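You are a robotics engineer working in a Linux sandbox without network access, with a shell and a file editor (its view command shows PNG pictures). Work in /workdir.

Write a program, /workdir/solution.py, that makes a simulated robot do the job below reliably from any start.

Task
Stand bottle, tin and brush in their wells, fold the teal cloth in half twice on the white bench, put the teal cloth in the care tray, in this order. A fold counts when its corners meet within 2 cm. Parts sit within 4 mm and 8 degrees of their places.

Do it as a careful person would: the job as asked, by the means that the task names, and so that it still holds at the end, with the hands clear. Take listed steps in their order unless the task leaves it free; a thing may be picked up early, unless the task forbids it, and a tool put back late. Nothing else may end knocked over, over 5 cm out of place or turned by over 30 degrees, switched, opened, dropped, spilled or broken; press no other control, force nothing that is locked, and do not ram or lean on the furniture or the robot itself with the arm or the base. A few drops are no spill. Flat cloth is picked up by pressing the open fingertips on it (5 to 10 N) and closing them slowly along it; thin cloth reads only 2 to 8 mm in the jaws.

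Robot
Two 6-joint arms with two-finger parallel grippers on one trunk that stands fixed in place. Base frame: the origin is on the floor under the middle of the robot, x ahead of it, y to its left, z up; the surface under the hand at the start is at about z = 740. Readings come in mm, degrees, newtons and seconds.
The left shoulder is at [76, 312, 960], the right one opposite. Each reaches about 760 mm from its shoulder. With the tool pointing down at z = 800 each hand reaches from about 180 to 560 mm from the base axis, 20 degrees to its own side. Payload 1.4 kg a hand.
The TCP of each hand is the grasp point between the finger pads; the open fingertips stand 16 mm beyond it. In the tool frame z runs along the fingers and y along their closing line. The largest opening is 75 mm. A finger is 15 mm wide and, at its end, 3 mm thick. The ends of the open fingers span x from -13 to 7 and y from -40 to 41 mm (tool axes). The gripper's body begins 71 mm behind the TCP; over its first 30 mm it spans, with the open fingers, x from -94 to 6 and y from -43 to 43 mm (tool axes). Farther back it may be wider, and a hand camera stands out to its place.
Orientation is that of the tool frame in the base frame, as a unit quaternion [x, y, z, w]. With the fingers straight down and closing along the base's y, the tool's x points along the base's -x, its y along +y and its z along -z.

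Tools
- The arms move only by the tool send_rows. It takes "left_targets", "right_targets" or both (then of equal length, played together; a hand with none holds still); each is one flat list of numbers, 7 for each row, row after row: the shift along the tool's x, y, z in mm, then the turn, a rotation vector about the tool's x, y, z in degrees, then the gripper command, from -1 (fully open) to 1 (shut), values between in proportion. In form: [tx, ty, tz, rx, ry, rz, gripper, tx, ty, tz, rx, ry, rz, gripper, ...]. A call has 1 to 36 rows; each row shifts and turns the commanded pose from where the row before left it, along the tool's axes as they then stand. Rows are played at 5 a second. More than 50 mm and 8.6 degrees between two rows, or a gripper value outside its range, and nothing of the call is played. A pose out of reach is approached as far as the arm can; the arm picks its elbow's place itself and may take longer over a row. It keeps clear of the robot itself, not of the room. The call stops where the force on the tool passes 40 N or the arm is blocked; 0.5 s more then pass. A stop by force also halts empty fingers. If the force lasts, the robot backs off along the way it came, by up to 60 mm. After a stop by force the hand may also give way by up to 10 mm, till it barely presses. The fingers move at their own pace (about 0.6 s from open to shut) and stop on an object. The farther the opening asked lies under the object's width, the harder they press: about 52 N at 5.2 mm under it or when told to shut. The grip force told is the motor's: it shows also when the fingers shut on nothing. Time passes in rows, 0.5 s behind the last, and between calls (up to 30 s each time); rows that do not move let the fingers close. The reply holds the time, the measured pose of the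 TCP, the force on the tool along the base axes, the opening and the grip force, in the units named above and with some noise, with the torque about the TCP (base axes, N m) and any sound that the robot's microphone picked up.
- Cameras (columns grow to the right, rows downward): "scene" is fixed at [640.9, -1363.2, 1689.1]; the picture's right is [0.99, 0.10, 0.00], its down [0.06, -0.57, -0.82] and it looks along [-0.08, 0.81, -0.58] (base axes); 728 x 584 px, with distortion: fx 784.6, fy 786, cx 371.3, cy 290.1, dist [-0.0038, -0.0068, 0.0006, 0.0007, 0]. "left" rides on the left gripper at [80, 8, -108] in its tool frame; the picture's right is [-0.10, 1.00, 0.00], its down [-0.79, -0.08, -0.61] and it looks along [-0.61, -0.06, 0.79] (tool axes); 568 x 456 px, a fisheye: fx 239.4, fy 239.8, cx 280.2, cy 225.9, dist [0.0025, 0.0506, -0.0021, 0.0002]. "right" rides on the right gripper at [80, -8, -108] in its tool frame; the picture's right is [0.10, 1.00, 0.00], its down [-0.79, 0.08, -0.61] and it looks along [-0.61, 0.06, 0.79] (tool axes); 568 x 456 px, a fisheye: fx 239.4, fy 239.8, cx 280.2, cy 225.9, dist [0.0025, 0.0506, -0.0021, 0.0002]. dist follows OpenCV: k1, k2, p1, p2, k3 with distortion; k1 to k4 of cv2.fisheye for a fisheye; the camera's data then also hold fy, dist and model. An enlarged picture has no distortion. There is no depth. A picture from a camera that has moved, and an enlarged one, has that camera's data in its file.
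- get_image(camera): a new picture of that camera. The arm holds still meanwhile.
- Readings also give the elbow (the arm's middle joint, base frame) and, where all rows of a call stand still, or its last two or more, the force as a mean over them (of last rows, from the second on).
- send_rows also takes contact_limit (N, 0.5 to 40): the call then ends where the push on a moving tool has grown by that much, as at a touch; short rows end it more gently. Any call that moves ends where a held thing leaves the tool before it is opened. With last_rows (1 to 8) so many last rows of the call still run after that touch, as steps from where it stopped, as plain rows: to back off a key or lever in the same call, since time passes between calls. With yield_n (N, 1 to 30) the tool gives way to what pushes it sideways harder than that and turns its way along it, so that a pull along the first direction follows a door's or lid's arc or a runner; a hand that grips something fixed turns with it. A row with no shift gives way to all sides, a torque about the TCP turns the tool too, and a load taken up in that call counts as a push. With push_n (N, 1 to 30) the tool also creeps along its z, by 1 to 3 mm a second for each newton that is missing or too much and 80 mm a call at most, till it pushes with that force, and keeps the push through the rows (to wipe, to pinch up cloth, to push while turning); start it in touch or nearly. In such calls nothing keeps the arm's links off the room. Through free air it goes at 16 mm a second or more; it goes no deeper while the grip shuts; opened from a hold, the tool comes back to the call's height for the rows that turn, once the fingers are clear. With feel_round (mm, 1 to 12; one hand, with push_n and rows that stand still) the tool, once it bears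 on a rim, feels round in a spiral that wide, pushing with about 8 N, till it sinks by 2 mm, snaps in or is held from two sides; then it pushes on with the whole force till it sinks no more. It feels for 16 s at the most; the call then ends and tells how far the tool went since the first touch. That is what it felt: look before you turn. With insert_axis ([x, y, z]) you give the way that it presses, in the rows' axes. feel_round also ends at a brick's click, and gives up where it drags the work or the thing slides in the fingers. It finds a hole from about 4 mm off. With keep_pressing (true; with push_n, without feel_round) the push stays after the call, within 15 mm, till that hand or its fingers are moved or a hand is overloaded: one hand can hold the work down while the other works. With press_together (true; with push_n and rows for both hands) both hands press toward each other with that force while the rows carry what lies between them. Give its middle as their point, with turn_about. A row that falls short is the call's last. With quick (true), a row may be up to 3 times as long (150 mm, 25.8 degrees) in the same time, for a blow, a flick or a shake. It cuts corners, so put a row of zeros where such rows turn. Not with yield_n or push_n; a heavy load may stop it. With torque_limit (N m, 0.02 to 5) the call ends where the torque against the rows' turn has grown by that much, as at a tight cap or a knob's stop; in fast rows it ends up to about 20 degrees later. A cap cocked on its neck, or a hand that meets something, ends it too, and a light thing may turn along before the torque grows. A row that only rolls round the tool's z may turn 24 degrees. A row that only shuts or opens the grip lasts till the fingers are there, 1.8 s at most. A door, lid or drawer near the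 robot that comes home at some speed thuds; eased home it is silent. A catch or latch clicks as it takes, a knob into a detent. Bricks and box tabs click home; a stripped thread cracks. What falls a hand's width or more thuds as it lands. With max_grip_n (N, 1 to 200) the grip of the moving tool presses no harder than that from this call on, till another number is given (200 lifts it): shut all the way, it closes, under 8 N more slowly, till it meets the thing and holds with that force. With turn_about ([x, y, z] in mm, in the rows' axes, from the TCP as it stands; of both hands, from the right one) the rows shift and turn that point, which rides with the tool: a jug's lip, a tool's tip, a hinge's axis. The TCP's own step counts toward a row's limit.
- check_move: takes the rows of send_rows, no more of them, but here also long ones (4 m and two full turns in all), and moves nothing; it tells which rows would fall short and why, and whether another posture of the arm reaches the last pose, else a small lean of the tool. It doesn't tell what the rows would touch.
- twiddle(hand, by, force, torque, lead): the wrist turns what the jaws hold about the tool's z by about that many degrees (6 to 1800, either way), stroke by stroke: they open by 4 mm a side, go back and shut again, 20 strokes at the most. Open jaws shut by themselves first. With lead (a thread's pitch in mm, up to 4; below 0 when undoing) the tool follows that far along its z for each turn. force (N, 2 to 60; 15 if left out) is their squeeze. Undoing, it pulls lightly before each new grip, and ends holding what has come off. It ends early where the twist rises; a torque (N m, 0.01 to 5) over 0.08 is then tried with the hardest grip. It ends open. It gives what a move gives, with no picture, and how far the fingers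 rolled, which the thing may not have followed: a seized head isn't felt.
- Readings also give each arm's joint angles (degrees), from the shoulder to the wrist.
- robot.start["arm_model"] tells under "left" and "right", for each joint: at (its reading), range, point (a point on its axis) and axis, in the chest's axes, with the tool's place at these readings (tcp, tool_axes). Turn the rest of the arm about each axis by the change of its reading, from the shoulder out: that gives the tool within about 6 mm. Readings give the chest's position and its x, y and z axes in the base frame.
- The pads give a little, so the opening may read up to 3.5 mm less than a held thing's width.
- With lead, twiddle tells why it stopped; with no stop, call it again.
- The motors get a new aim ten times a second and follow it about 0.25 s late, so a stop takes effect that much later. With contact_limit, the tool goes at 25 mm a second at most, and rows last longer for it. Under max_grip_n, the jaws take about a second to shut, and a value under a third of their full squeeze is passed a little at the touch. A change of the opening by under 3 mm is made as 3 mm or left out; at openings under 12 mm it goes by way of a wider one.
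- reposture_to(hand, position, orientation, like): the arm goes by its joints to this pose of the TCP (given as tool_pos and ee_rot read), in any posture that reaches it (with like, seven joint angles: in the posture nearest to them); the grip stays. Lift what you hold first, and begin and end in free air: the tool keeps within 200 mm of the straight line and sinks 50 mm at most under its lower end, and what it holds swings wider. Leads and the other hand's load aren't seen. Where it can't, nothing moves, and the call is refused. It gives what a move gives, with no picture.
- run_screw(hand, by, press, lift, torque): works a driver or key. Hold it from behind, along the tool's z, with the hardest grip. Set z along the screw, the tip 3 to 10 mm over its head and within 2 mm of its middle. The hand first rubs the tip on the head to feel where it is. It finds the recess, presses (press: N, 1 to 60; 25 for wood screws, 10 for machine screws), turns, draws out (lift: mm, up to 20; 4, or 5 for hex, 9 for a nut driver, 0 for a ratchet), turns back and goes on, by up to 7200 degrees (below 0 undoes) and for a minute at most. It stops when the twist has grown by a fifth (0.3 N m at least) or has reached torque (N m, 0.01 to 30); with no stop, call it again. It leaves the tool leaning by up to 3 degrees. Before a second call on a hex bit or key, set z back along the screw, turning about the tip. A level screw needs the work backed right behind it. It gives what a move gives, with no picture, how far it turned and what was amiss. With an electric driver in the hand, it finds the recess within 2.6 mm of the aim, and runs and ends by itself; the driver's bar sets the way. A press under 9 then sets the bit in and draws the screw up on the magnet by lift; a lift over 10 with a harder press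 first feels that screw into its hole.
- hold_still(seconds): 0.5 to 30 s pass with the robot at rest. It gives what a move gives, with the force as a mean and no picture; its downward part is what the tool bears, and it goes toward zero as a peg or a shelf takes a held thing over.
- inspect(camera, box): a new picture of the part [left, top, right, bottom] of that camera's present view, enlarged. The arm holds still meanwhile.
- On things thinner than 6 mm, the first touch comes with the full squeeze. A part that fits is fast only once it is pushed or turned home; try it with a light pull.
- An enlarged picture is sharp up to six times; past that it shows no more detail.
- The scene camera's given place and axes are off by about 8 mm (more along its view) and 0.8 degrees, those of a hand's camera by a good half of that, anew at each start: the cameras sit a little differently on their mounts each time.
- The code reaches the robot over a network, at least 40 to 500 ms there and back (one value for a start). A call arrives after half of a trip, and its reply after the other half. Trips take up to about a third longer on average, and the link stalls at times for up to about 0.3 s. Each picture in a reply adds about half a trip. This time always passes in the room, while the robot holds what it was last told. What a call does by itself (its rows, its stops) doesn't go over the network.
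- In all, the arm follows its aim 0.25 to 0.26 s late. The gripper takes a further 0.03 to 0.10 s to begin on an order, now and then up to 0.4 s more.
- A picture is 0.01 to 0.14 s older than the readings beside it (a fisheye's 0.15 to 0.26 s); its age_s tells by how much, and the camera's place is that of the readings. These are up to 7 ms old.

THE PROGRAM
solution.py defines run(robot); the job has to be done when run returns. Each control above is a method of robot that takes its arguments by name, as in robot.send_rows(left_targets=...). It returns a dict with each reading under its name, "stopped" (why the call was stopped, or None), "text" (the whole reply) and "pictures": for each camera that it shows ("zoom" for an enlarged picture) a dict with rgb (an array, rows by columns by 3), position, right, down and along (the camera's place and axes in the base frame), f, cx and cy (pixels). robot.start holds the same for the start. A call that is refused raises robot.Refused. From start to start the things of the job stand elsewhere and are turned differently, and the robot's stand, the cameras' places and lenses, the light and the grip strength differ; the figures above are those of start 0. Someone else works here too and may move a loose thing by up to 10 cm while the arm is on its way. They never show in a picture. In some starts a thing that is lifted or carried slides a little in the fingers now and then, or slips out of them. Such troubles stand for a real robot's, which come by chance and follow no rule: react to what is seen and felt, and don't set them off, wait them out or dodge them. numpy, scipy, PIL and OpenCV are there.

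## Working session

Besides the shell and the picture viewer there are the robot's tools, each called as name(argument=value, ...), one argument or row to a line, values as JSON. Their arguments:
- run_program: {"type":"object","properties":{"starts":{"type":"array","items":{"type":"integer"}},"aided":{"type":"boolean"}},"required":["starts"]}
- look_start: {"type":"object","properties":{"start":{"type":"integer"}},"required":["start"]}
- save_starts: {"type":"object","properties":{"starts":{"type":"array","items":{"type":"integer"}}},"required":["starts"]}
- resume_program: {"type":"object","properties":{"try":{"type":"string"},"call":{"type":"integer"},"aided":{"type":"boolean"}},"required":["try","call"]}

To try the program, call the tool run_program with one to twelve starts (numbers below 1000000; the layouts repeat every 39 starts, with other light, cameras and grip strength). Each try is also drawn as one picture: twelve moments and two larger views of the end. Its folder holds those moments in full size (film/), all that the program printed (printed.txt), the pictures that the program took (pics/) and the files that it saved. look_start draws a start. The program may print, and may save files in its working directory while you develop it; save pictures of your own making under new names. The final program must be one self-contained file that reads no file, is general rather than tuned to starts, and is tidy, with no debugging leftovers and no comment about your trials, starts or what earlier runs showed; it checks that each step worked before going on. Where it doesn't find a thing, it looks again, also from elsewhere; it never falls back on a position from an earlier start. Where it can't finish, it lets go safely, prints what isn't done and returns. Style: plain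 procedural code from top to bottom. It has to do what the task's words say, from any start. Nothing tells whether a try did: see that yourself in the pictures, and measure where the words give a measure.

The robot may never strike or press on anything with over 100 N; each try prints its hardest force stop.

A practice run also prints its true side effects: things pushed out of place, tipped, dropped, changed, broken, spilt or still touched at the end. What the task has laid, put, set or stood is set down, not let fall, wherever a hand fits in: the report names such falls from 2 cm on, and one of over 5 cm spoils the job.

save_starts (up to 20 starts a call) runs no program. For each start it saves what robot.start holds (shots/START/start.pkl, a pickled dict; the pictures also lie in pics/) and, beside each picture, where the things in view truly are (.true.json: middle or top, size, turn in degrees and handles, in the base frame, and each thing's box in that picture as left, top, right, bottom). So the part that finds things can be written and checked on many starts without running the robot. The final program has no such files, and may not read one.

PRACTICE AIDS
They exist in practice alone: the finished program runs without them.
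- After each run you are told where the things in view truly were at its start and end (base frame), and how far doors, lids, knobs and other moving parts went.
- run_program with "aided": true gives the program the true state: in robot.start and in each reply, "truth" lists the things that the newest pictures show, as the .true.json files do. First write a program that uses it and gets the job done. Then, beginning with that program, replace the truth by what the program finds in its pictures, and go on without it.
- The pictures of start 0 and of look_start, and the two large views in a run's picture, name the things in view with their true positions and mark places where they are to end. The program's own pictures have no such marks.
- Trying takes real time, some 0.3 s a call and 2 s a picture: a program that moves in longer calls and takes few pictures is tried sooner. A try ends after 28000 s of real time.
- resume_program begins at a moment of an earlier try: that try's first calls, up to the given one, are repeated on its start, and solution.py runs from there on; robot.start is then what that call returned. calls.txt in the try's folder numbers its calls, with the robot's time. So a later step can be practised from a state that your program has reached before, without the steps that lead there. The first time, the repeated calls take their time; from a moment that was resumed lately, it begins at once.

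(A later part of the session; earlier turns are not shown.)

```bash
cd /workdir && cat src/c_see.py src/d_survey.py
```

```text
# ---------------------------------------------------------------- cameras and edges

def axes_of(cam):
    return np.array([cam['right'], cam['down'], cam['along']])


def placed(cam, position, axes):
    return {**cam, 'position': position, 'right': axes[0], 'down': axes[1], 'along': axes[2]}


def moved(cam, x):
    """The camera shifted by x[:3] and turned by x[3:6]."""
    return placed(cam, cam['position'] + x[:3], axes_of(cam) @ rotv(x[3:6]).T)


def project(cam, points):
    d = (np.asarray(points, float) - cam['position']) @ axes_of(cam).T
    if cam.get('model') == 'fisheye':
        rho = np.maximum(norm(d[..., :2]), 1e-9)
        t = np.arctan2(rho, d[..., 2])
        xy = d[..., :2] * (t * np.polyval([*cam['dist'][::-1], 1], t * t) / rho)[..., None]
    else:
        xy = d[..., :2] / np.maximum(d[..., 2:], 1.0)
        if cam.get('dist') is not None:
            k1, k2, p1, p2, k3 = cam['dist']
            x, y = np.clip(xy[..., 0], -1, 1), np.clip(xy[..., 1], -1, 1)
            r2 = x * x + y * y
            g = r2 * (k1 + r2 * (k2 + r2 * k3))
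            xy = xy + np.stack([x * g + 2 * p1 * x * y + p2 * (r2 + 2 * x * x), y * g + p1 * (r2 + 2 * y * y) + 2 * p2 * x * y], -1)
    return xy * [cam['f'], cam.get('fy', cam['f'])] + [cam['cx'], cam['cy']]


def rays(cam, uv):
    xy = (np.asarray(uv, float) - [cam['cx'], cam['cy']]) / [cam['f'], cam.get('fy', cam['f'])]
    if cam.get('model') == 'fisheye':
        rho = np.maximum(norm(xy), 1e-9)
        t = rho
        for _ in range(12):
            t = (t + rho / np.polyval([*cam['dist'][::-1], 1], t * t)) / 2
        d = np.concatenate([xy * (np.sin(t) / rho)[..., None], np.cos(t)[..., None]], -1)
    else:
        if cam.get('dist') is not None:
            xy = cv2.undistortPoints(xy.reshape(-1, 1, 2), np.eye(3), np.asarray(cam['dist'], float)).reshape(xy.shape)
        d = np.concatenate([xy, np.ones_like(xy[..., :1])], -1)
    return unit(d @ axes_of(cam))


def on_level(cam, uv, z):
    d = rays(cam, uv)
    return cam['position'] + d * ((z - cam['position'][2]) / np.minimum(d[..., 2:], -0.02))


def in_view(cam, uv, margin=4):
    h, w = cam['rgb'].shape[:2]
    ok = (uv[..., 0] > margin) & (uv[..., 0] < w - 1 - margin) & (uv[..., 1] > margin) & (uv[..., 1] < h - 1 - margin)
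    return ok & (norm(uv - [cam['cx'], cam['cy']]) < 272) if cam.get('model') == 'fisheye' else ok


def sample(image, uv):
    uv = np.asarray(uv, np.float32)
    flat = uv.ndim == 2
    uv = uv[:, None] if flat else uv
    out = cv2.remap(image, uv[..., 0].copy(), uv[..., 1].copy(), cv2.INTER_LINEAR)
    return out[:, 0] if flat else out


def level_grid(centre, half, res):
    """Points on the level of centre; columns run along x and rows along y."""
    gx, gy = np.meshgrid(np.arange(-half[0], half[0] + res / 2, res), np.arange(-half[1], half[1] + res / 2, res))
    return np.stack([gx, gy, 0 * gx], -1) + centre


def white_of(cam):
    """The colour of the bench in a picture."""
    if 'white' not in cam:
        some = cv2.GaussianBlur(cam['rgb'], (0, 0), 0.8)[::4, ::4].reshape(-1, 3).astype(np.float32)
        pale = some[some.min(1) > 0.68 * some.max(1)]
        pale = pale if len(pale) > 50 else some
        light = pale.sum(1)
        cam['white'] = np.maximum(np.median(pale[(light >= np.percentile(light, 85)) & (light <= np.percentile(light, 98))], 0), 1)
    return cam['white']


def colours(cam):
    """The picture with the white of the bench scaled to one."""
    if 'colours' not in cam:
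        cam['colours'] = cv2.GaussianBlur(cam['rgb'].astype(np.float32), (0, 0), 0.8) / white_of(cam)
    return cam['colours']


def tealness(c):
    r, g, b = c[..., 0], c[..., 1], c[..., 2]
    return np.minimum(g - r, 2 * (g - b) + 0.4 * g) / (g + 0.1)


def steepest(cam, image, uv, n, reach, either=False):
    """Looks from pixels along their normals for the steepest rise of image. Gives the pixels found and the rises."""
    steps = np.arange(-reach - 3, reach + 3.1, 0.5)
    rise = 2 * gaussian_filter1d(sample(image, uv[:, None] + steps[None, :, None] * n[:, None]), 2, axis=1, order=1)
    rise = np.abs(rise) if either else rise
    k, i = np.argmax(rise[:, 6:-6], 1) + 6, np.arange(len(uv))
    a, b, c = rise[i, k - 1], rise[i, k], rise[i, k + 1]
    hits = uv + (steps[k] + 0.25 * np.clip((a - c) / np.minimum(a - 2 * b + c, -1e-9), -1, 1))[:, None] * n
    return hits, b * (in_view(cam, hits) & (b >= a) & (b >= c))


def edge_search(cam, image, points, tangents, inward, reach):
    """Looks across a model's edges for the steepest rise of image inward. Gives pixels, their normals and the rises."""
    uv = project(cam, points)
    t = unit(project(cam, points + tangents) - uv)
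    n = np.stack([-t[:, 1], t[:, 0]], -1)
    n *= np.where(np.sum((project(cam, points + inward) - uv) * n, 1) < 0, -1, 1)[:, None]
    hits, rise = steepest(cam, image, uv, n, reach)
    return hits, n, rise


def rounded_box(hx, hy, r, step):
    """Points round a level rectangle with round corners, and their inward normals."""
    points, inward = [], []
    for k, (sx, sy) in enumerate([(1, 1), (-1, 1), (-1, -1), (1, -1)]):
        centre = np.array([sx * (hx - r), sy * (hy - r), 0.0])
        for a in np.linspace(0, 90, max(2, int(1.6 * r / step)), endpoint=False):
            points.append(centre + r * along(90 * k + a))
            inward.append(-along(90 * k + a))
        for s in np.arange(0, 2 * ((hy if k % 2 else hx) - r), step):
            points.append(centre + r * along(90 * k + 90) + s * along(90 * k + 180))
            inward.append(-along(90 * k + 90))
    return np.array(points), np.array(inward)


def as_mounted(side, cam, pose, errors):
    """The hand's camera where it truly is, from where it is told to be with the hand reading pose."""
    p, R = true_pose(side, pose, errors)
    turn = R @ pose[1].T
    return placed(cam, p + turn @ (cam['position'] - pose[0]) + R @ errors[10:13], axes_of(cam) @ (rotv(R @ errors[13:16]) @ turn).T)


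def picture(robot, name, box=None):
    """A new picture of a camera, or of a part of its view, with the camera where it truly is."""
    if box is None:
        told = note(robot.get_image(camera=name))['pictures'][name]
    else:
        told = note(robot.inspect(camera=name, box=box))['pictures']['zoom']
    told = {k: np.asarray(v, float) if k in ('position', 'right', 'down', 'along') else v for k, v in told.items()}
    if name == 'scene':
        cam = moved(told, S.get('scene_error', np.zeros(6)))
    else:
        cam = as_mounted(name, told, reading(name), S['errors'][name])
        cam.update(side=name, reading=reading(name), hand=where(name), opening=width(name))
    cam['told'] = {k: v for k, v in told.items() if k != 'rgb'}
    if box is None:
        S[name + '_view'] = cam
    elif name != 'scene':
        cam['white'] = white_of(S[name + '_view'])
    log_picture(name, cam)  #DEV
    return cam


def close_up(robot, name, points):
    """An enlarged picture that takes in these points."""
    cam = S[name + '_view']
    if name != 'scene':
        cam = as_mounted(name, cam['told'], cam['reading'], S['errors'][name])
        p, R = true_pose(name, S[name + '_view']['reading'])
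        points = (np.asarray(points) - where(name)[0]) @ where(name)[1] @ R.T + p
    h, w = S[name + '_view']['rgb'].shape[:2]
    uv = project(cam, points)
    low = np.clip(uv.min(0) - 4, 0, [w - 41, h - 41])
    high = np.clip(uv.max(0) + 4, low + 40, [w - 1, h - 1])
    return picture(robot, name, [int(low[0]), int(low[1]), int(high[0]), int(high[1])])


def around(centre, half, height=0.0):
    return np.array([[sx * half, sy * half, z] for sx in (-1, 1) for sy in (-1, 1) for z in (0, height)]) + centre


# ---------------------------------------------------------------- the cloth and the tray in pictures

CLOTH_SIDE = 343.0
CLOTH_LEVEL = BENCH + 1.5
TRAY_HALF = (145.0, 111.0)
TRAY_FLOOR = BENCH + 4.0
# For each well: its middle along and across the tray, its rim's height over the bench, its outer half sizes and corner radius.
WELLS = {'bottle': (110.0, 81.5, 24.0, 25.0, 25.0, 25.0),
         'tin': (110.0, 23.5, 17.0, 29.0, 29.0, 29.0),
         'brush': (110.0, -58.0, 18.0, 19.4, 44.4, 2.5)}


def in_tray(tray, points):
    """Points given along, across and over the tray (x, y, yaw), in the base frame."""
    return np.asarray(points, float) @ rotv([0, 0, tray[2]]).T + at(tray, BENCH)


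def tray_edges():
    """Points on the tray's top edge and on the wells' rims, their inward normals, and which belong to rims."""
    points, inward = rounded_box(*TRAY_HALF, 12.0, 5.0)
    parts = [(points + 23.0 * UP, inward, np.zeros(len(points), bool))]
    for x, y, z, hx, hy, r in WELLS.values():
        points, inward = rounded_box(hx, hy, r, 3.0)
        parts.append((points + [x, y, z], inward, np.ones(len(points), bool)))
    return [np.concatenate(column) for column in zip(*parts)]


def tray_hits(cam, tray, reach, rims=True):
    """The tray's edges as found in a picture: model points, pixels and normals."""
    local, inward, rim = tray_edges()
    points, inward = in_tray(tray, local), inward @ rotv([0, 0, tray[2]]).T
    tangents = np.cross(inward, UP)
    light = colours(cam).mean(2)
    hits, n, rise = edge_search(cam, -light, points, tangents, inward, reach)
    ok = ~rim & (rise > 0.04) & (np.sum(unit(cam['position'] - points) * inward, 1) > 0.1)
    ok &= (sample(light, hits - 3 * n) > 0.5) & (sample(light, hits + 3 * n) < 0.7)
    if rims:
        rim_hits, rim_n, rise = edge_search(cam, light, points, tangents, inward, reach)
        hits[rim], n[rim] = rim_hits[rim], rim_n[rim]
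        ok |= rim & (rise > 0.012) & (sample(light, rim_hits + 3 * rim_n) < 0.8)
    ok &= ~behind_hand(cam, hits)
    return local[ok], hits[ok], n[ok], rim[ok]


def spot_tray(cam):
    """The tray as the grey rectangle with bench all round it: x, y and yaw, or None."""
    res = 4.0
    grid = level_grid(np.array([520.0, 0.0, BENCH + 14]), (480, 760), res)
    c = sample(colours(cam), project(cam, grid))
    light, teal = c.mean(2), tealness(c) > 0.2
    grey = (light > 0.08) & (light < 0.62) & (np.ptp(c, axis=2) < 0.45 * c.max(2)) & ~teal
    bench = (light > 0.62) | teal
    patch = level_grid(np.zeros(3), (220, 220), res)
    best = (0.0, None)
    for yaw in range(-90, 90, 5):
        d = np.max(np.abs(patch @ rotv([0, 0, yaw]))[..., :2] - TRAY_HALF, axis=2)
        inside, ring = (d < -4).astype(np.float32), ((d > 6) & (d < 34)).astype(np.float32)
        score = cv2.filter2D(grey.astype(np.float32), -1, inside / inside.sum(), borderType=cv2.BORDER_CONSTANT)
        score *= cv2.filter2D(bench.astype(np.float32), -1, ring / ring.sum(), borderType=cv2.BORDER_CONSTANT)
        k = np.unravel_index(np.argmax(score), score.shape)
        if score[k] > best[0]:
            best = score[k], np.array([*grid[k][:2], yaw])
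    return best[1] if best[0] > 0.5 else None


def fit_tray(cam, tray, reaches):
    """The tray's place fitted to its edges, and how many points on the wells' rims agree with it."""
    start, agree = np.array(tray, float), 0
    for reach in reaches:
        local, hits, n, rim = tray_hits(cam, tray, reach, rims=reach < 6)
        if len(local) < 20:
            return tray, 0
        fit = least_squares(lambda x: np.r_[np.sum((project(cam, in_tray(x, local)) - hits) * n, 1), (x - start) / 20],
                            tray, loss='cauchy', f_scale=max(0.7, reach / 5))
        tray, agree = fit.x, int(np.sum(rim & (np.abs(fit.fun[:-3]) < 1.5)))
    return tray, agree


def cloth_mask(cam):
    """The largest teal patch of a picture."""
    mask = cv2.morphologyEx((tealness(colours(cam)) > 0.22).astype(np.uint8), cv2.MORPH_OPEN, np.ones((3, 3)))
    count, labels, stats, _ = cv2.connectedComponentsWithStats(mask)
    return labels == 1 + np.argmax(stats[1:, cv2.CC_STAT_AREA]) if count > 1 else mask > 0


def cloth_rim(cam, step=2.0):
    """Evenly spaced points counterclockwise round the cloth as seen, and which of them lie against bare bench."""
    contours = cv2.findContours(cloth_mask(cam).astype(np.uint8), cv2.RETR_EXTERNAL, cv2.CHAIN_APPROX_NONE)[0]
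    if not contours or max(len(c) for c in contours) < 60:
        return np.zeros((0, 3)), np.zeros(0, bool)
    uv = gaussian_filter1d(max(contours, key=len)[:, 0].astype(float), 1.2, axis=0, mode='wrap')
    points = on_level(cam, uv, CLOTH_LEVEL)
    if cv2.contourArea(points[:, :2].astype(np.float32), True) < 0:
        points = points[::-1]
    run = np.r_[0, np.cumsum(norm(np.diff(points, axis=0)))]
    marks = np.linspace(0, run[-1], int(np.clip(run[-1] / step, 20, 3000)), endpoint=False)
    points = np.stack([np.interp(marks, run, points[:, i]) for i in range(3)], -1)
    hits, n, ok = cloth_hits(cam, points, rim_tangents(points), 3)
    return np.where(ok[:, None], on_level(cam, hits, CLOTH_LEVEL), points), ok


def rim_tangents(points):
    return unit(np.roll(points, -2, 0) - np.roll(points, 2, 0))


def cloth_hits(cam, points, tangents, reach):
    c = colours(cam)
    hits, n, rise = edge_search(cam, -c[..., 0], points, tangents, np.cross(UP, tangents), reach)
    inner, outer = sample(c, hits + 4 * n), sample(c, hits - 4 * n)
    return hits, n, (rise > 0.03) & (tealness(inner) > 0.2) & (tealness(outer) < 0.12) & (outer[:, 0] > 0.42)


def rim_corner(points, ok, toward):
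    """The cloth's corner that stands out most in this direction, and whether both its edges are in plain view."""
    k = int(np.argmax(points @ toward))
    lines, seen = [], True
    for sense in (-1, 1):
        span = (k + sense * np.arange(2, 11)) % len(points)
        mid = points[span, :2].mean(0)
        normal = np.linalg.svd(points[span, :2] - mid)[2][1]
        lines.append([*normal, normal @ mid])
        seen &= bool(ok[span].mean() > 0.6)
    lines = np.array(lines)
    if abs(np.linalg.det(lines[:, :2])) > 0.5:
        corner = at(np.linalg.solve(lines[:, :2], lines[:, 2]), CLOTH_LEVEL)
        if norm(corner - points[k]) < 6:
            return corner, seen
    return points[k], False


def rim_corners(points, ok):
    """The four corners (near left, near right, far right, far left) and which of them are in plain view."""
    yaw = wrap(cv2.minAreaRect(points[:, :2].astype(np.float32))[2], 90)
    found = [rim_corner(points, ok, along(yaw + a)) for a in (135, -135, -45, 45)]
    return np.array([f[0] for f in found]), np.array([f[1] for f in found])


def side_lengths(corners):
    return norm(corners - np.roll(corners, -1, 0))


def hides(side, pose, points):
    """How far the arm keeps off the scene camera's lines of sight to these points."""
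    eye = S['scene_view']['position']
    joints = np.vstack([links(side, joints_for(side, *pose)[0]), pose[0]])
    body = np.concatenate([np.linspace(a, b, 6) for a, b in zip(joints, joints[1:])]) - eye
    return norm(np.cross(body[:, None], unit(points - eye)[None])).min() - 60


def park_pose(side, points, rank=0):
    """A pose high over the near edge of the bench at which the arm hides the least of these points, or the next best."""
    poses = [(at(arm_base(side) + r * along(-SIGN[side] * a), 1000.0), tool(-SIGN[side] * a, 8))
             for r in (190, 260) for a in ((0, -25, 25) if side == 'left' else (0, -25, -50, -75, 25))]
    poses.sort(key=lambda pose: 0.01 * (abs(pose[0][1] - arm_base(side)[1]) - pose[0][0]) - min(hides(side, pose, points), 30))
    return poses[rank]


def bench_points(half=(240, 480), step=60.0):
    return level_grid(np.array([520.0, 30.0, BENCH]), half, step).reshape(-1, 3)


def park(robot, sides, points=None, rank=0):
    poses = {s: park_pose(s, bench_points() if points is None else points, rank) for s in sides}
    ways = {s: [over(s, where(s)), pose] if where(s)[0][2] < SAFE - 15 else [pose] for s, pose in poses.items()
            if row_count(where(s), pose, 20.0, 10.0) > 1}
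    if ways:
        travel(robot, ways)


def survey(robot):
    """Finds the tray and the open cloth, and rights the scene camera by their sizes. Gives whether it did."""
    cam = picture(robot, 'scene')
    rim, ok = cloth_rim(cam)
    if len(rim) < 300:
        return False
    cloth_cam = close_up(robot, 'scene', np.r_[rim + [15, 15, 0], rim - [15, 15, 0]])
    corners, seen = rim_corners(*cloth_rim(cloth_cam))
    whole = seen & np.roll(seen, -1)
    if not whole.any() or np.abs(side_lengths(corners) - CLOTH_SIDE).max() > 50:
        return False
    corner_pixels = project(cloth_cam, corners)

    def cloth_misfit(x):
        lengths = side_lengths(on_level(moved(cloth_cam['told'], x), corner_pixels, CLOTH_LEVEL))
        return np.r_[whole * (lengths - CLOTH_SIDE) / 1.2, x[:3] / 8, x[3:6] / 0.5]
    x = least_squares(cloth_misfit, np.zeros(6), loss='soft_l1').x
    S['scene_view'] = moved({**cam, **cam['told']}, x)
    tray = spot_tray(S['scene_view'])
    if tray is None:
        return False
    tray_cam = close_up(robot, 'scene', around(at(tray, BENCH), 180, 24))
    fits = [fit_tray(moved({**tray_cam, **tray_cam['told']}, x), tray + [0, 0, turn], (40, 24, 12, 8, 5, 3)) for turn in (0, 90, 180, -90)]
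    tray, agree = max(fits, key=lambda f: f[1])
    if agree < 30:
        return False
    x = np.r_[x, tray]
    for reach in (5, 3):
        local, hits, n, _ = tray_hits(moved({**tray_cam, **tray_cam['told']}, x), x[6:], reach)
        x = least_squares(lambda x: np.r_[cloth_misfit(x), np.sum((project(moved(tray_cam['told'], x), in_tray(x[6:], local)) - hits) * n, 1) / 2],
                          x, loss='soft_l1').x
    log('survey', agree, x, cloth_misfit(x)[:4])  #DEV
    S['scene_error'], S['tray'] = x[:6], np.array([*x[6:8], wrap(x[8])])
    S['scene_view'] = moved({**cam, **cam['told']}, x)
    rim, ok = cloth_rim(moved({**cloth_cam, **cloth_cam['told']}, x))
    S['corners'] = rim_corners(rim, ok)[0]
    ok &= cKDTree(S['corners']).query(rim)[0] > 7
    S['outline'] = rim[ok], rim_tangents(rim)[ok]
    return True


# ---------------------------------------------------------------- fitting the errors of the arms

FINGERTIPS = np.array([[5.5, -39.15, 16.0], [5.5, 40.35, 16.0]])


def finger_points(opening):
    """Corner points of each finger in the tool frame."""
    shape = np.array([[6, 0, 16], [6, 3.5, 16], [-9, 0, 16], [-9, 3.5, 16], [7, 0, 0], [7, 9, 0], [-20, 0, -2], [-20, 9, -2],
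                      [7, 0, -58], [7, 27, -52], [-62, 0, -58], [-62, 27, -52]], float)
    return [(shape + [0, opening / 2, 0]) * [1, sense, 1] for sense in (-1, 1)]


def hand_mask(cam):
    """The part of a hand's picture that the hand itself may cover."""
    if 'hand_mask' not in cam:
        mask = np.zeros(cam['rgb'].shape[:2], np.uint8)
        p, R = cam['hand']
        body = np.array([[x, y, z] for x in (-94, 7) for y in (-46, 46) for z in (-58, -100)], float)
        for part in (*finger_points(cam['opening']), body):
            edges = (part[:, None, None] + (part[None, :, None] - part[:, None, None]) * np.linspace(0, 1, 6)[:, None]).reshape(-1, 3)
            edges = edges[(edges @ R.T + p - cam['position']) @ cam['along'] > 10]
            cv2.fillConvexPoly(mask, cv2.convexHull(np.round(project(cam, edges @ R.T + p)).astype(np.int32)), 1)
        size = 2 * int(cam['f'] / 100) + 1
        cam['hand_mask'] = cv2.dilate(mask, np.ones((size, size)))
    return cam['hand_mask']


def behind_hand(cam, uv):
    return sample(hand_mask(cam), uv) > 0 if 'hand' in cam else np.zeros(len(uv), bool)


def spot_fingertip(cam, guess):
    """The pixel of the point of a dark finger that stands up into the picture near guess, or None."""
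    uv = np.stack(np.meshgrid(np.arange(-30, 30, 0.25), np.arange(-34, 34, 0.25)), -1) + guess
    light = cv2.GaussianBlur(cam['rgb'].max(2).astype(np.float32), (0, 0), 0.6)
    patch = cv2.remap(light, uv[..., 0].astype(np.float32), uv[..., 1].astype(np.float32), cv2.INTER_CUBIC)
    dark, bright = np.percentile(patch[-30:], 8), np.median(patch[:100])
    labels = cv2.connectedComponents((patch < (dark + bright) / 2).astype(np.uint8))[1]
    if bright < 2.2 * dark or not labels[-1].any():
        return None
    finger = labels == np.bincount(labels[-1][labels[-1] > 0]).argmax()
    top = np.nonzero(finger.any(1))[0][0]
    if not (8 < top < 225 and 18 < finger[top + 12].sum() < 34 and 42 < finger[top + 40].sum() < 60):
        return None
    return np.array([uv[top + 6][finger[top + 6], 0].mean(), uv[top, 0, 1]])


def sight(cam, rough):
    """The camera's pose from the cloth's outline and the tray in its picture, with its weight; None where they don't show."""
    points, tangents = S['outline']
    spread = np.array([25, 25, 15, 4, 4, 4.0])
    x = np.zeros(6)
    if rough:
        rim, ok = cloth_rim(cam, 8.0)
        if ok.sum() < 30:
            return None
        uv, tree = project(cam, rim[ok]), cKDTree(points)
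        for scale in (25, 8, 3):
            x = least_squares(lambda x: np.r_[tree.query(on_level(moved(cam, x), uv, CLOTH_LEVEL))[0], x / spread],
                              x, loss='cauchy', f_scale=scale, x_scale=spread, diff_step=None, max_nfev=40).x
    for reach in (8, 4, 2):
        now = moved(cam, x)
        hits, n, ok = cloth_hits(now, points[::2], tangents[::2], reach)
        model, hits, n = points[::2][ok], hits[ok], n[ok]
        if reach < 8:
            now['hand_mask'] = hand_mask(cam)
            local, more, more_n, _ = tray_hits(now, S['tray'], reach, rims=False)
            model, hits, n = np.r_[model, in_tray(S['tray'], local)], np.r_[hits, more], np.r_[n, more_n]
        if len(model) < 70:
            return None
        fit = least_squares(lambda x: np.r_[np.sum((project(moved(cam, x), model) - hits) * n, 1), x / spread],
                            x, loss='cauchy', f_scale=max(0.5, reach / 5))
        x = fit.x
    if np.median(np.abs(fit.fun[:-6])) > 0.45:
        return None
    doubt = np.linalg.inv(fit.jac.T @ fit.jac) * 1.5 + np.diag([0.9, 0.9, 0.9, 0.17, 0.17, 0.17]) ** 2
    seen = moved(cam, x)
    return seen['position'], axes_of(seen), np.linalg.inv(np.linalg.cholesky(doubt))


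def learn(cam):
    """Adds what a hand's picture tells of that arm's errors and fits them anew. Gives the picture with the camera righted."""
    side = cam['side']
    if cam['opening'] > 74:
        p, R = cam['reading']
        for tip in FINGERTIPS:
            uv = spot_fingertip(cam, project(cam['told'], p + R @ tip))
            if uv is not None:
                S['tips'][side].append((tip, rays(cam['told'], uv) @ axes_of(cam['told']).T))
    seen = sight(cam, len(S['sightings'][side]) < 3) if 'outline' in S else None
    if seen:
        S['sightings'][side].append((cam['told'], cam['reading'], *seen))

    def misfit(errors):
        out = [errors / ERROR_SPREAD]
        for told, pose, position, axes, weight in S['sightings'][side]:
            model = as_mounted(side, told, pose, errors)
            out.append(weight @ np.r_[position - model['position'], vec_of(axes.T @ axes_of(model))])
        mounted = as_mounted(side, cam['told'], cam['reading'], errors)
        p, R = true_pose(side, cam['reading'], errors)
        out += [(unit(axes_of(mounted) @ (p + R @ tip - mounted['position'])) - ray)[:2] / 0.004 for tip, ray in S['tips'][side][:12]]
        return np.concatenate(out)
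    S['errors'][side] = least_squares(misfit, S['errors'][side], loss='soft_l1', f_scale=2.0, x_scale=ERROR_SPREAD, max_nfev=12).x
    righted = as_mounted(side, {**cam, **cam['told']}, cam['reading'], S['errors'][side])
    righted.pop('hand_mask', None)
    righted['hand'] = true_pose(side, cam['reading'])
    log_learn(cam, righted, seen)  #DEV
    return righted


def calibrate(robot, side):
    """Looks at the cloth from several postures of one arm. Gives whether enough of them told where the hand is."""
    middle, s = S['corners'].mean(0), SIGN[side]
    far = at(S['tray'], 0) + [40, 40, 0] if side == 'right' else middle + [20, 230, 0]
    views = [(middle + [-110, 110 * s, 0], -25 * s, 0), (middle + [-70, -20 * s, 0], -10 * s, 30),
             (middle + [-130, 170 * s, 0], -95 * s, 0), (far, -50 * s, 15), (middle + [-120, 30 * s, 0], 45 * s, 0)]
    for place, yaw, pitch in views:
        travel(robot, {side: leaned(side, (at(place, BENCH + 175), tool(yaw, pitch)), 8)})
        wait(robot, [side])
        learn(picture(robot, side))
    return len(S['sightings'][side]) >= 3


def find_tray(robot):
    """Finds the tray anew in the scene camera's view. Gives whether it did."""
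    for rank in range(3):
        park(robot, SIDES, around(at(S['tray'], BENCH), 130), rank)
        guess = S['tray']
        if rank:
            guess = spot_tray(picture(robot, 'scene'))
            if guess is None:
                continue
            guess[2] = S['tray'][2] + wrap(guess[2] - S['tray'][2], 180)
        cam = close_up(robot, 'scene', around(at(guess, BENCH), 180, 24))
        tray = fit_tray(cam, guess, (24, 12, 8, 5, 3) if rank else (12, 8, 5, 3))[0]
        local, hits, n, rim = tray_hits(cam, tray, 3)
        fits = np.abs(np.sum((project(cam, in_tray(tray, local)) - hits) * n, 1)) < 1.5
        log('find_tray', rank, tray, np.sum(fits & ~rim), np.sum(fits & rim))  #DEV
        if np.sum(fits) > 70:
            S['tray'] = tray
            return True
    return False


def cloth_in_place(robot):
    """Whether the cloth's outline still lies where the survey saw it."""
    points, tangents = S['outline']
    return cloth_hits(close_up(robot, 'scene', points), points, tangents, 3)[2].mean() > 0.6


def get_bearings(robot):
    """Surveys the bench and fits the errors of both arms. Gives whether it did."""
    picture(robot, 'scene')
    for rank in range(4):
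        park(robot, SIDES, rank=rank)
        if survey(robot):
            S['sightings'] = {s: [] for s in SIDES}
            told = []
            for side in SIDES:
                told.append(calibrate(robot, side))
                park(robot, [side], rank=rank)
            if all(told) and cloth_in_place(robot):
                return True
    return False
```

```bash
cd /workdir && cat src/e_plan.py src/e_things.py
```

```text
# ---------------------------------------------------------------- planning round the things on the bench

# Each thing as upright blocks with round corners: half length, half width, corner radius, bottom and top.
BLOCKS = {'bottle': [(20, 20, 20, 0, 92), (12, 12, 12, 92, 114)], 'tin': [(24, 24, 24, 0, 32)], 'brush': [(40, 15.5, 4, 0, 36)]}
THICKNESS = {'bottle': 40.0, 'tin': 48.0, 'brush': 31.0}
TIP_HEIGHTS = {'bottle': (50.0, 62.0), 'tin': (19.5,), 'brush': (20.0,)}
BACK_OFF = {'bottle': 72.0, 'tin': 45.0, 'brush': 45.0}
SAFE = BENCH + 175.0
WRIST_MOTOR = np.array([[ahead, across, down] for ahead in (42, 67, 92) for across in (-29, 0, 29) for down in (29, 0)], float)


def outside(points, pose, block):
    """How far points lie outside a block that stands at pose."""
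    hx, hy, r, bottom, top = block
    p = (points - pose[0]) @ pose[1]
    q = np.abs(p[..., :2]) - [hx - r, hy - r]
    d = np.stack([norm(np.maximum(q, 0)) + np.minimum(q.max(-1), 0) - r, np.maximum(bottom - p[..., 2], p[..., 2] - top)], -1)
    return norm(np.maximum(d, 0)) + np.minimum(d.max(-1), 0)


def hand_points(side, opening):
    """Points on the fingers and in the camera's view of them, and points on the rest of the hand, in the tool frame."""
    key = (side, round(opening))
    if key not in S.setdefault('clouds', {}):
        fingers = [np.linspace(f[a], f[b], 5) for f in finger_points(opening)
                   for a, b in ((0, 4), (1, 5), (2, 6), (3, 7), (4, 8), (5, 9), (6, 10), (7, 11), (9, 11), (5, 11))]
        body = [[x, y, z] for x in np.linspace(-94, 7, 7) for y in np.linspace(-44, 44, 7) for z in (-62, -82, -101)]
        motor = [[-44 + 32 * np.cos(a), 32 * np.sin(a), z] for a in np.arange(0, 6.2, 0.785) for z in (-120, -145, -170, -195)]
        camera = [[x, 8 * SIGN[side] + y, z] for x in (20, 45, 62, 80, 98) for y in (-20, 0, 20) for z in (-128, -110, -92 if x > 50 else -105)]
        view = [np.linspace([80, 0, -108], [10, y, 10], 7) for y in (-12, 12)]
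        S['clouds'][key] = np.concatenate(fingers + view), np.array(body + motor + camera)
    return S['clouds'][key]


def thing_points(name):
    return np.concatenate([rounded_box(hx, hy, r, 10.0)[0] + z * UP for hx, hy, r, bottom, top in BLOCKS[name]
                           for z in np.linspace(bottom, top, 2 + int((top - bottom) / 20))])


def points_at(name, pose):
    return thing_points(name) @ pose[1].T + pose[0]


def free_space(points, spare=(), tray=True):
    """How far points keep off the things and the tray."""
    gaps = [outside(points, pose, block).min() for name, pose in S['things'].items() if name not in spare for block in BLOCKS[name]]
    if tray:
        gaps.append(outside(points, (at(S['tray'], BENCH), rotv([0, 0, S['tray'][2]])), (*TRAY_HALF, 12, 0, 24)).min())
    return min(gaps, default=99.0)


def wrist_points(side, pose):
    """Points on the motor that stands out ahead of the hand's pivot."""
    wrist, pivot = links(side, joints_for(side, *pose)[0])[2:]
    down, across = unit(pivot - wrist), along(heading(pivot - arm_base(side)) + 90)
    return pivot + WRIST_MOTOR @ [np.cross(down, across), across, down]


def clearance(side, pose, opening, target=None):
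    """How far the hand keeps off everything; its fingers may be at the target and low over bench and tray."""
    fingers, rest = (points @ pose[1].T + pose[0] for points in hand_points(side, opening))
    rest = np.r_[rest, wrist_points(side, pose)]
    return min(free_space(fingers, [target], tray=False), free_space(rest), rest[:, 2].min() - BENCH)


def backed(pose, by):
    return pose[0] - by * pose[1][:, 2], pose[1]


def raised(pose, by):
    return pose[0] + by * UP, pose[1]


def within(pose, other):
    """The other pose as seen from pose."""
    return (other[0] - pose[0]) @ pose[1], pose[1].T @ other[1]


def onto(pose, local):
    return pose[0] + pose[1] @ local[0], pose[1] @ local[1]


def hand_for(place, held):
    """The pose of the hand that puts the held thing at place."""
    R = place[1] @ held[1].T
    return place[0] - R @ held[0], R


def standing(p, yaw=0.0):
    return np.asarray(p, float), rotv([0, 0, yaw])


def upright(place):
    return place[1][2, 2] > 0.7


def middle_of(name, place):
    return place[0] + place[1][:, 2] * BLOCKS[name][-1][4] / 2


def grip_on(name, place, yaw, pitch, height):
    """The hand's pose with the lowest corners of its fingers at this height on a standing thing, or low on one that lies."""
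    R = tool(yaw, pitch)
    drop = max(-(R @ [6, 0, 16])[2], -(R @ [-9, 0, 16])[2])
    tips = place[0] + place[1][:, 2] * height - (0 if upright(place) else THICKNESS[name] / 2 - 9) * UP
    return tips + drop * UP - at(R @ [0, 0, 9], 0), R


def worth(side, name, pose, opening, lift):
    """How good a pose at a thing is, with its ways in and out; below zero it will not do."""
    other_hand = arm_base(SIDES[side == 'left']) + [225, 0, 0]
    room = min(room_at(side, pose), room_at(side, raised(pose, lift)), norm((pose[0] - other_hand)[:2]) - 200)
    if room < 0:
        return room - 50
    ways = [backed(pose, BACK_OFF[name] * k) for k in (0, 0.5, 1)]
    room = min(room, room_at(side, ways[-1]))
    gap = min(clearance(side, way, opening, name) for way in ways)
    spin = abs(joints_for(side, *pose)[0][5])
    return min(room, gap - 3, 0) * 10 + min(room, 14) * 0.7 + min(gap, 16) - 0.025 * spin if min(room, gap - 3) >= 0 else min(room, gap - 3)


def long_axis(name, place):
    """The level axis across which a thing has to be gripped, or None."""
    return place[1][:, 2] if not upright(place) else place[1][:, 0] if name == 'brush' else None


def yaws_for(side, name, place):
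    if long_axis(name, place) is None:
        return heading(place[0] - arm_base(side)) + np.arange(-105.0, 106.0, 15.0)
    return heading(long_axis(name, place)) + np.array([0, 180.0])


def places_for(side, name, goal, held):
    """The poses in which the held thing may be set at goal, with the hand's for each."""
    if name == 'brush' and goal[1] is not None:
        radial = along(heading(goal[0] - arm_base(side)) + 90)
        turns = [rotv(-radial * lean) @ rotv([0, 0, turn]) @ goal[1] for turn in (0, 180) for lean in (0, 2, 4, 6, 9, 12, 16, 20, 24)]
        places = [(goal[0] + np.abs(R[2, :2]) @ [36, 13] * UP, R) for R in turns]
    else:
        places = [standing(goal[0], yaw) for yaw in range(0, 360, 10)]
    return [(place, hand_for(place, held)) for place in places]


def best_place(side, name, goal, held, lift):
    """The best of those poses: its worth, the thing's and the hand's."""
    rated = []
    for place, pose in places_for(side, name, goal, held):
        value, lean = worth(side, name, pose, THICKNESS[name] + 14, lift), np.degrees(np.arccos(min(place[1][2, 2], 1.0)))
        if side == 'left' and name == 'brush' and value >= 0:
            value = min(value, max(worth('right', name, grip_on(name, place, yaw, 5, 20), 57, 15) for yaw in yaws_for('right', name, place)))
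        rated.append((value if value < 0 else max(value - 1.5 * lean, 0.1 - lean / 300), place, pose))
    return max(rated, key=lambda r: r[0])


def best_grip(side, name, goals, lift):
    """The grip on a thing that best serves to set it at one of the goals: its worth, the hand's pose and that goal."""
    place, best = S['things'][name], (-np.inf, None, None)
    for height in TIP_HEIGHTS[name]:
        for pitch in sorted(range(-30, 71, 5), key=lambda a: abs(a - 15)):
            cost = 0.06 * abs(pitch - 15) + 0.2 * (height - TIP_HEIGHTS[name][0])
            grips = [grip_on(name, place, yaw, pitch, height) for yaw in yaws_for(side, name, place)]
            value, grip = max(((worth(side, name, g, THICKNESS[name] + 26, 18), g) for g in grips), key=lambda r: r[0])
            for goal in goals:
                if value - cost * (value > 0) <= best[0]:
                    break
                both = min(value, best_place(side, name, goal, within(grip, place), lift)[0])
                both = both if both < 0 else max(both - cost, 0.0)
                if both > best[0]:
                    best = both, grip, goal
    return best


def handover_spots():
    """Places well inside the cloth that lie about as near to one arm as to the other."""
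    outline = S['corners'][:, :2].astype(np.float32)
    grid = [p for p in level_grid(S['corners'].mean(0), (180, 180), 15.0).reshape(-1, 3)
            if cv2.pointPolygonTest(outline, tuple(p[:2]), True) > 55 and free_space(p[None] + 10 * UP) > 70]
    return [(min(grid, key=lambda p: sum((norm((p - arm_base(s))[:2]) - r) ** 2 for s, r in zip(SIDES, radii))), None)
            for radii in ((450, 430), (540, 430))] if grid else []


def way_gap(side, poses, opening, name=None, held=None):
    """The least clearance and the least room of the joints along straight lines through poses."""
    gap = room = 99.0
    for a, b in zip(poses, poses[1:]):
        for pose in straight(a, b, int(row_count(a, b, 15.0, 8.0)) + 1):
            gap, room = min(gap, clearance(side, pose, opening, name)), min(room, room_at(side, pose))
            if held is not None:
                points = points_at(name, onto(pose, held))
                gap = min(gap, free_space(points, [name]), points[:, 2].min() - BENCH)
    return gap, room


def carry_way(side, name, held, start, end, sag):
    """The lowest free way for a held thing between two poses of the hand, raised by the sag of the loaded arm."""
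    across = np.cross(UP, unit(at(end[0] - start[0], 0)))
    best = (-np.inf, None)
    shapes = [(rise, bow, late) for rise in (0, 20, 40, 70, 110) for bow in (0, -50, 50, -100, 100, -150, 150) for late in ((5, 3, 1, 0) if rise == 0 else (0,))]
    for rise, bow, late in sorted(shapes, key=lambda w: w[0] + 0.15 * abs(w[1]) - w[2]):
        low = min(start[0][2], end[0][2])
        level = max(low + rise, end[0][2])
        way = [(at(start[0], max(start[0][2], low + rise)), start[1])]
        for k, (p, R) in enumerate(straight(start, end, 8), 1):
            z = way[0][0][2] + (level - way[0][0][2]) * np.clip((k - late) / 2, 0, 1)
            way.append((at(p + across * bow * np.sin(np.pi * k / 8), z), R))
        way = [leaned(side, raised(pose, sag), 1.0, 24) for pose in way + [end]]
        gap = way_gap(side, [raised(pose, -sag) for pose in way], THICKNESS[name], name, held)[0]
        room = min(room_at(side, pose) for pose in way)
        value = min(gap - min(9.0, way_gap(side, [end, end], THICKNESS[name], name, held)[0] - 1), room)
        if value > best[0]:
            best = value, way
        if value >= 0:
            break
    return best[1]


def over(side, pose):
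    """The pose at a height where nothing is in the way, drawn toward the arm's base as far as its reach asks."""
    if pose[0][2] >= SAFE:
        return pose
    home = unit(at(arm_base(side) - pose[0], 0)) * np.sign(norm((arm_base(side) - pose[0])[:2]) - 330)
    for back in range(0, 120, 10):
        high = leaned(side, (at(pose[0] + home * back, SAFE), pose[1]), 4.0, 14)
        if room_at(side, high) >= 4:
            break
    return high


def go_to(robot, goals):
    """Takes empty hands to poses, over the things where the straight way is not free."""
    ways = {}
    for s, pose in goals.items():
        here = true_pose(s, S['aim'][s])
        gap, room = way_gap(s, [here, pose], width(s)) if row_count(here, pose, 130.0, 50.0) < 1 else (0, 0)
        ways[s] = [pose] if gap > 8 and room > 0 else [over(s, here), over(s, pose), pose]
    return travel(robot, ways)


# ---------------------------------------------------------------- bottle, tin, brush and their wells in pictures

def lathe(profile):
    return np.array([r * along(a) + z * UP for r, z in profile for a in range(0, 360, 6)])


def brush_back(hx=40.0, hy=15.4, bottom=16.3, top=36.0, r=5.3):
    ball = [np.cos(np.radians(e)) * along(a) + np.sin(np.radians(e)) * UP for a in range(0, 360, 15) for e in range(-90, 91, 15)]
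    middles = [[sx * (hx - r), sy * (hy - r), z] for sx in (-1, 1) for sy in (-1, 1) for z in (bottom + r, top - r)]
    return (np.array(middles)[:, None] + r * np.array(ball)).reshape(-1, 3)


def share(c, i, j):
    return (c[..., i] - c[..., j]) / (c[..., i] + c[..., j] + 0.06)


def lid_shade(c):
    return np.sqrt(np.maximum(share(c, 0, 1), 0.0) + 0.03)


def wood_shade(c):
    return np.maximum(share(c, 0, 2), 0.0)


def cap_shade(c):
    return 0.5 * share(c, 1, 0) - 0.6 * np.sqrt(c[..., 2])


def body_shade(c):
    return np.sqrt(c[..., 0])


# The parts of each thing that stand out: their points, what rises toward their inside, and up to which height their outline shows.
PARTS = {'bottle': [(lathe([(11.8, 96.1), (11.8, 112.7), (10.5, 114.0)]), cap_shade, 200),
                    (lathe([(19.3, 0.0), (20.3, 1.0), (20.3, 72.0)]), body_shade, 71)],
         'tin': [(lathe([(22.0, 32.0)]), lid_shade, 200), (lathe([(23.2, 0.7), (23.2, 20.0)]), body_shade, 19)],
         'brush': [(brush_back(), wood_shade, 200)]}


def is_green(c):
    return (share(c, 1, 0) > 0.1) & (share(c, 1, 2) > 0.0)


def is_pale(c):
    return (np.abs(share(c, 0, 1)) < 0.09) & (np.abs(share(c, 1, 2)) < 0.09) & (c[..., 1] > 0.4)


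def is_red(c):
    return (share(c, 0, 1) > 0.1) & (share(c, 0, 1) > 1.6 * share(c, 1, 2))


def is_wood(c):
    return (share(c, 1, 2) > 0.09) & (share(c, 0, 1) > 0.05) & (share(c, 0, 1) < 1.6 * share(c, 1, 2))


def is_plain(c):
    return share(c, 0, 2) < 0.1


def hoops(rings, hx=0.0, hy=0.0):
    """Points and normals on rings (radius, height, slope of the normal) round a level rectangle."""
    points, normals = [], []
    for r, z, slope in rings:
        ring, inward = rounded_box(hx + r, hy + r, r, max(r / 2.5, hx / 4))
        points.append(ring + z * UP)
        normals.append(np.sin(np.radians(slope)) * UP - np.cos(np.radians(slope)) * inward)
    return np.concatenate(points), np.concatenate(normals)


# The patches of colour on and round each thing: points, normals, colour, and the share of them that has it.
PATCHES = {'bottle': [(*hoops([(7, 114, 90), (11.8, 100, 0), (11.8, 109, 0)]), is_green, 1.0),
                      (*hoops([(19, 79, 25), (16.5, 85, 35)]), is_pale, 1.0),
                      (*hoops([(20.3, 65, 0)]), is_green, 0.4), (*hoops([(20, 6, 0), (20, 20, 0)]), is_pale, 0.9)],
           'tin': [(*hoops([(11, 32, 90), (19, 32, 90)]), is_red, 1.0), (*hoops([(32, 32, 90)]), is_plain, 0.8)],
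           'brush': [(*hoops([(2, 36, 90), (9, 36, 90), (15, 22, 0), (15, 30, 0)], 25), is_wood, 1.0),
                     (*hoops([(42, 30, 90)], 25), is_plain, 0.8)]}


def rests(name, toppled):
    """The ways in which a thing may rest: its foot from the point under its middle, and its axes."""
    if not toppled:
        return [standing(np.zeros(3), yaw) for yaw in (range(0, 180, 10) if name == 'brush' else [0])]
    turns = [rotv([0, 0, yaw]) @ rotv([90, 0, 0]) for yaw in range(0, 360, 10)]
    return [(THICKNESS[name] / 2 * UP - R[:, 2] * BLOCKS[name][-1][4] / 2, R) for R in turns]


def spot_thing(cam, name, places, toppled=False):
    """The pose at one of these places that best explains the colours of a picture, and how well (0 to 1)."""
    masks = [test(colours(cam)).astype(np.float32) for _, _, test, _ in PATCHES[name]]
    hidden = hand_mask(cam) if 'hand' in cam else np.zeros(masks[0].shape, np.uint8)
    best = None, 0.0
    for foot, R in rests(name, toppled):
        uv = project(cam, places + foot + R @ PATCHES[name][0][0].mean(0))
        keep = in_view(cam, uv)
        keep[keep] = masks[0][uv[keep, 1].astype(int), uv[keep, 0].astype(int)] > 0
        feet = places[keep][:30000] + foot
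        score = np.ones(len(feet))
        for (points, normals, _, enough), mask in zip(PATCHES[name], masks):
            if len(feet):
                world = feet[:, None] + points @ R.T
                uv = project(cam, world)
                faced = np.sum(unit(cam['position'] - world) * (normals @ R.T), 2) > 0.25
                shown = faced & in_view(cam, uv) & (sample(hidden, uv) == 0)
                part = ((sample(mask, uv) * shown).sum(1) + 0.5 * enough) / (0.6 * shown.sum(1) + 0.4 * faced.sum(1) + 0.5)
                score *= 0.97 * np.minimum(part / enough, 1.0) + 0.03 * part
                feet, score = feet[score > 0.25], score[score > 0.25]
        if len(feet) and score.max() > best[1]:
            peak = (score > score.max() - 0.02) & (norm(feet - feet[np.argmax(score)]) < 10)
            best = (feet[peak].mean(0), R), score.max()
    return best


def silhouette(cam, pose, points, count=90):
    """Points on the outline of a convex part, in its own frame, with their pixels and inward normals."""
    uv = project(cam, points @ pose[1].T + pose[0])
    hull = cv2.convexHull(uv.astype(np.float32), returnPoints=False)[:, 0]
    hull = np.r_[hull, hull[0]]
    run = np.r_[0, np.cumsum(norm(np.diff(uv[hull], axis=0)))]
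    marks = np.linspace(0, run[-1], count, endpoint=False)
    local = np.stack([np.interp(marks, run, points[hull, i]) for i in range(3)], -1)
    uv = project(cam, local @ pose[1].T + pose[0])
    t = unit(np.roll(uv, -1, 0) - np.roll(uv, 1, 0))
    n = np.stack([-t[:, 1], t[:, 0]], -1)
    return local, uv, n * np.sign(np.sum((uv.mean(0) - uv) * n))


def shifted(pose, x, axes, pivot):
    """The pose shifted by x[:3] and turned about pivot by x[3:], both along axes."""
    turn = rotv(axes @ x[3:])
    return pivot + turn @ (pose[0] - pivot) + axes @ x[:3], turn @ pose[1]


def fit_edges(cam, pose, edges, spread, axes, pivot, reaches):
    """Fits a pose to what edges finds. Gives it and the share of the edges in view that agree."""
    scale = cam['f'] / norm(pivot - cam['position'])
    x, agree = np.zeros(6), 0.0

    def misfit(x):
        p, R = shifted(pose, x, axes, pivot)
        return np.r_[np.sum((project(cam, local @ R.T + p) - hits) * n, 1) / blur, 2 * x / spread]
    for reach in reaches:
        local, hits, n, sought = edges(shifted(pose, x, axes, pivot), max(reach * scale, 1.5))
        if len(local) < 15:
            return pose, 0.0
        blur = max(0.5, reach * scale / 4)
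        fit = least_squares(misfit, x, loss=robust(len(local)), x_scale=spread, max_nfev=20)
        x, agree = fit.x, np.sum(np.abs(fit.fun[:-6]) < 2) / sought
    return shifted(pose, x, axes, pivot), agree


def robust(count):
    """A loss that forgives outliers among the first residuals, but not among the rest."""
    def loss(z):
        out = np.array([np.log1p(z), 1 / (1 + z), -1 / (1 + z) ** 2])
        out[:, count:] = z[count:], np.ones(len(z) - count), np.zeros(len(z) - count)
        return out
    return loss


def fit_thing(cam, name, pose, spread, axes=np.eye(3), pivot=None, reaches=(5, 3, 1.5, 0.8), sunk=-1.0):
    """Fits a thing's pose to its outline, of which what lies under sunk is hidden. Gives it and the share that agrees."""
    shades = [shade(colours(cam)) for _, shade, _ in PARTS[name]]

    def edges(pose, reach):
        found, sought = [], 0
        for (points, shade, top), image in zip(PARTS[name], shades):
            local, uv, n = silhouette(cam, pose, points)
            hits, rise = steepest(cam, image, uv, n, reach, either=shade is body_shade)
            shown = (local[:, 2] < top) & (local[:, 2] > sunk) & in_view(cam, uv) & ~behind_hand(cam, uv)
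            ok = shown & (rise > 0.014)
            found.append((local[ok], hits[ok], n[ok]))
            sought += shown.sum()
        return (*(np.concatenate(column) for column in zip(*found)), max(sought, 45))
    pivot = pose[0] + 0.5 * BLOCKS[name][-1][4] * pose[1][:, 2] if pivot is None else pivot
    return fit_edges(cam, pose, edges, np.asarray(spread, float), axes, pivot, reaches)


def well_of(name):
    """The pose of a thing that stands in its well."""
    return standing(in_tray(S['tray'], [*WELLS[name][:2], 4.0]), S['tray'][2] + 90)


def covers(cam, name, pose):
    """The part of a picture that a thing at pose covers."""
    mask = np.zeros(cam['rgb'].shape[:2], np.uint8)
    uv = project(cam, (thing_points(name) * [1.06, 1.06, 1.02] - 0.5 * UP) @ pose[1].T + pose[0])
    return cv2.fillConvexPoly(mask, cv2.convexHull(np.round(uv).astype(np.int32)), 1)


def rim_of(name):
    """Points on both edges of a well's rim, in the tray's frame, and the directions in which the rim lies from them."""
    x, y, z, hx, hy, r = WELLS[name]
    rim, inward = rounded_box(hx, hy, r, 2.5)
    return np.r_[rim, rim + (1.7 if name == 'brush' else 2.55) * inward] + [x, y, z], np.r_[inward, -inward]


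def tray_ridges():
    """The same for all the light ridges of the tray."""
    wall, inward = rounded_box(TRAY_HALF[0] - 5, TRAY_HALF[1] - 5, 7.0, 2.5)
    divider = np.array([[77.5, y, 24.0] for y in np.arange(-104, 105, 2.5)])
    parts = [rim_of(name) for name in WELLS] + [(wall + 23.5 * UP, -inward), (divider, np.tile([-1.0, 0, 0], (len(divider), 1)))]
    return [np.concatenate(column) for column in zip(*parts)]


def fit_well(cam, name, hidden, guess, span):
    """The pose of a well within span of guess, from the light ridge of its rim, and the share of the rim that agrees."""
    light = np.log(cv2.GaussianBlur(colours(cam).mean(2), (0, 0), 0.8) + 0.03)
    hidden, well = hidden | hand_mask(cam), well_of(name)

    def shows(uv):
        return in_view(cam, uv) & (sample(hidden, uv) == 0)
    points, toward = tray_ridges()
    near = (norm(points[:, :2] - WELLS[name][:2]) < 62) & shows(project(cam, in_tray(S['tray'], points)))
    if near.sum() < 30:
        return well, 0.0
    shifts = np.concatenate([level_grid(guess - well[0] + z * UP, (span, span), 0.6).reshape(-1, 1, 3) for z in (-2.0, 0.0, 2.0)])
    on, off = (project(cam, in_tray(S['tray'], points[near] + d * toward[near]) + shifts) for d in (0.9, -0.9))
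    shown = shows(on) & shows(off)
    rises = np.tanh(3 * (sample(light, on) - sample(light, off))) * shown
    score, shifts = rises.sum(1) / (shown.sum(1) + 0.2 * near.sum()), shifts[:, 0]
    points, toward = rim_of(name)
    local, toward = (in_tray(S['tray'], points) - well[0]) @ well[1], toward @ rotv([0, 0, 90])

    def edges(pose, reach):
        points = local @ pose[1].T + pose[0]
        hits, n, rise = edge_search(cam, light, points, np.cross(toward, UP) @ pose[1].T, toward @ pose[1].T, reach)
        shown = shows(project(cam, points))
        ok = shown & (rise > 0.008)
        return local[ok], hits[ok], n[ok], max(shown.sum(), 50)
    fits, sight_line = [], unit(well[0] - cam['position'])
    for _ in range(5 if span > 5 else 2):
        shift = shifts[np.argmax(score)]
        fits.append(fit_edges(cam, (well[0] + shift, well[1]), edges, np.array([4, 4, 3, 0.7, 0.7, 2.0]), np.eye(3),
                              well[0] + local.mean(0)[2] * UP, (1.5, 1.0, 0.6)))
        score[norm(np.cross(shifts - shift, sight_line)) < 2.2] = -np.inf
    return max(fits, key=lambda f: f[1])
```

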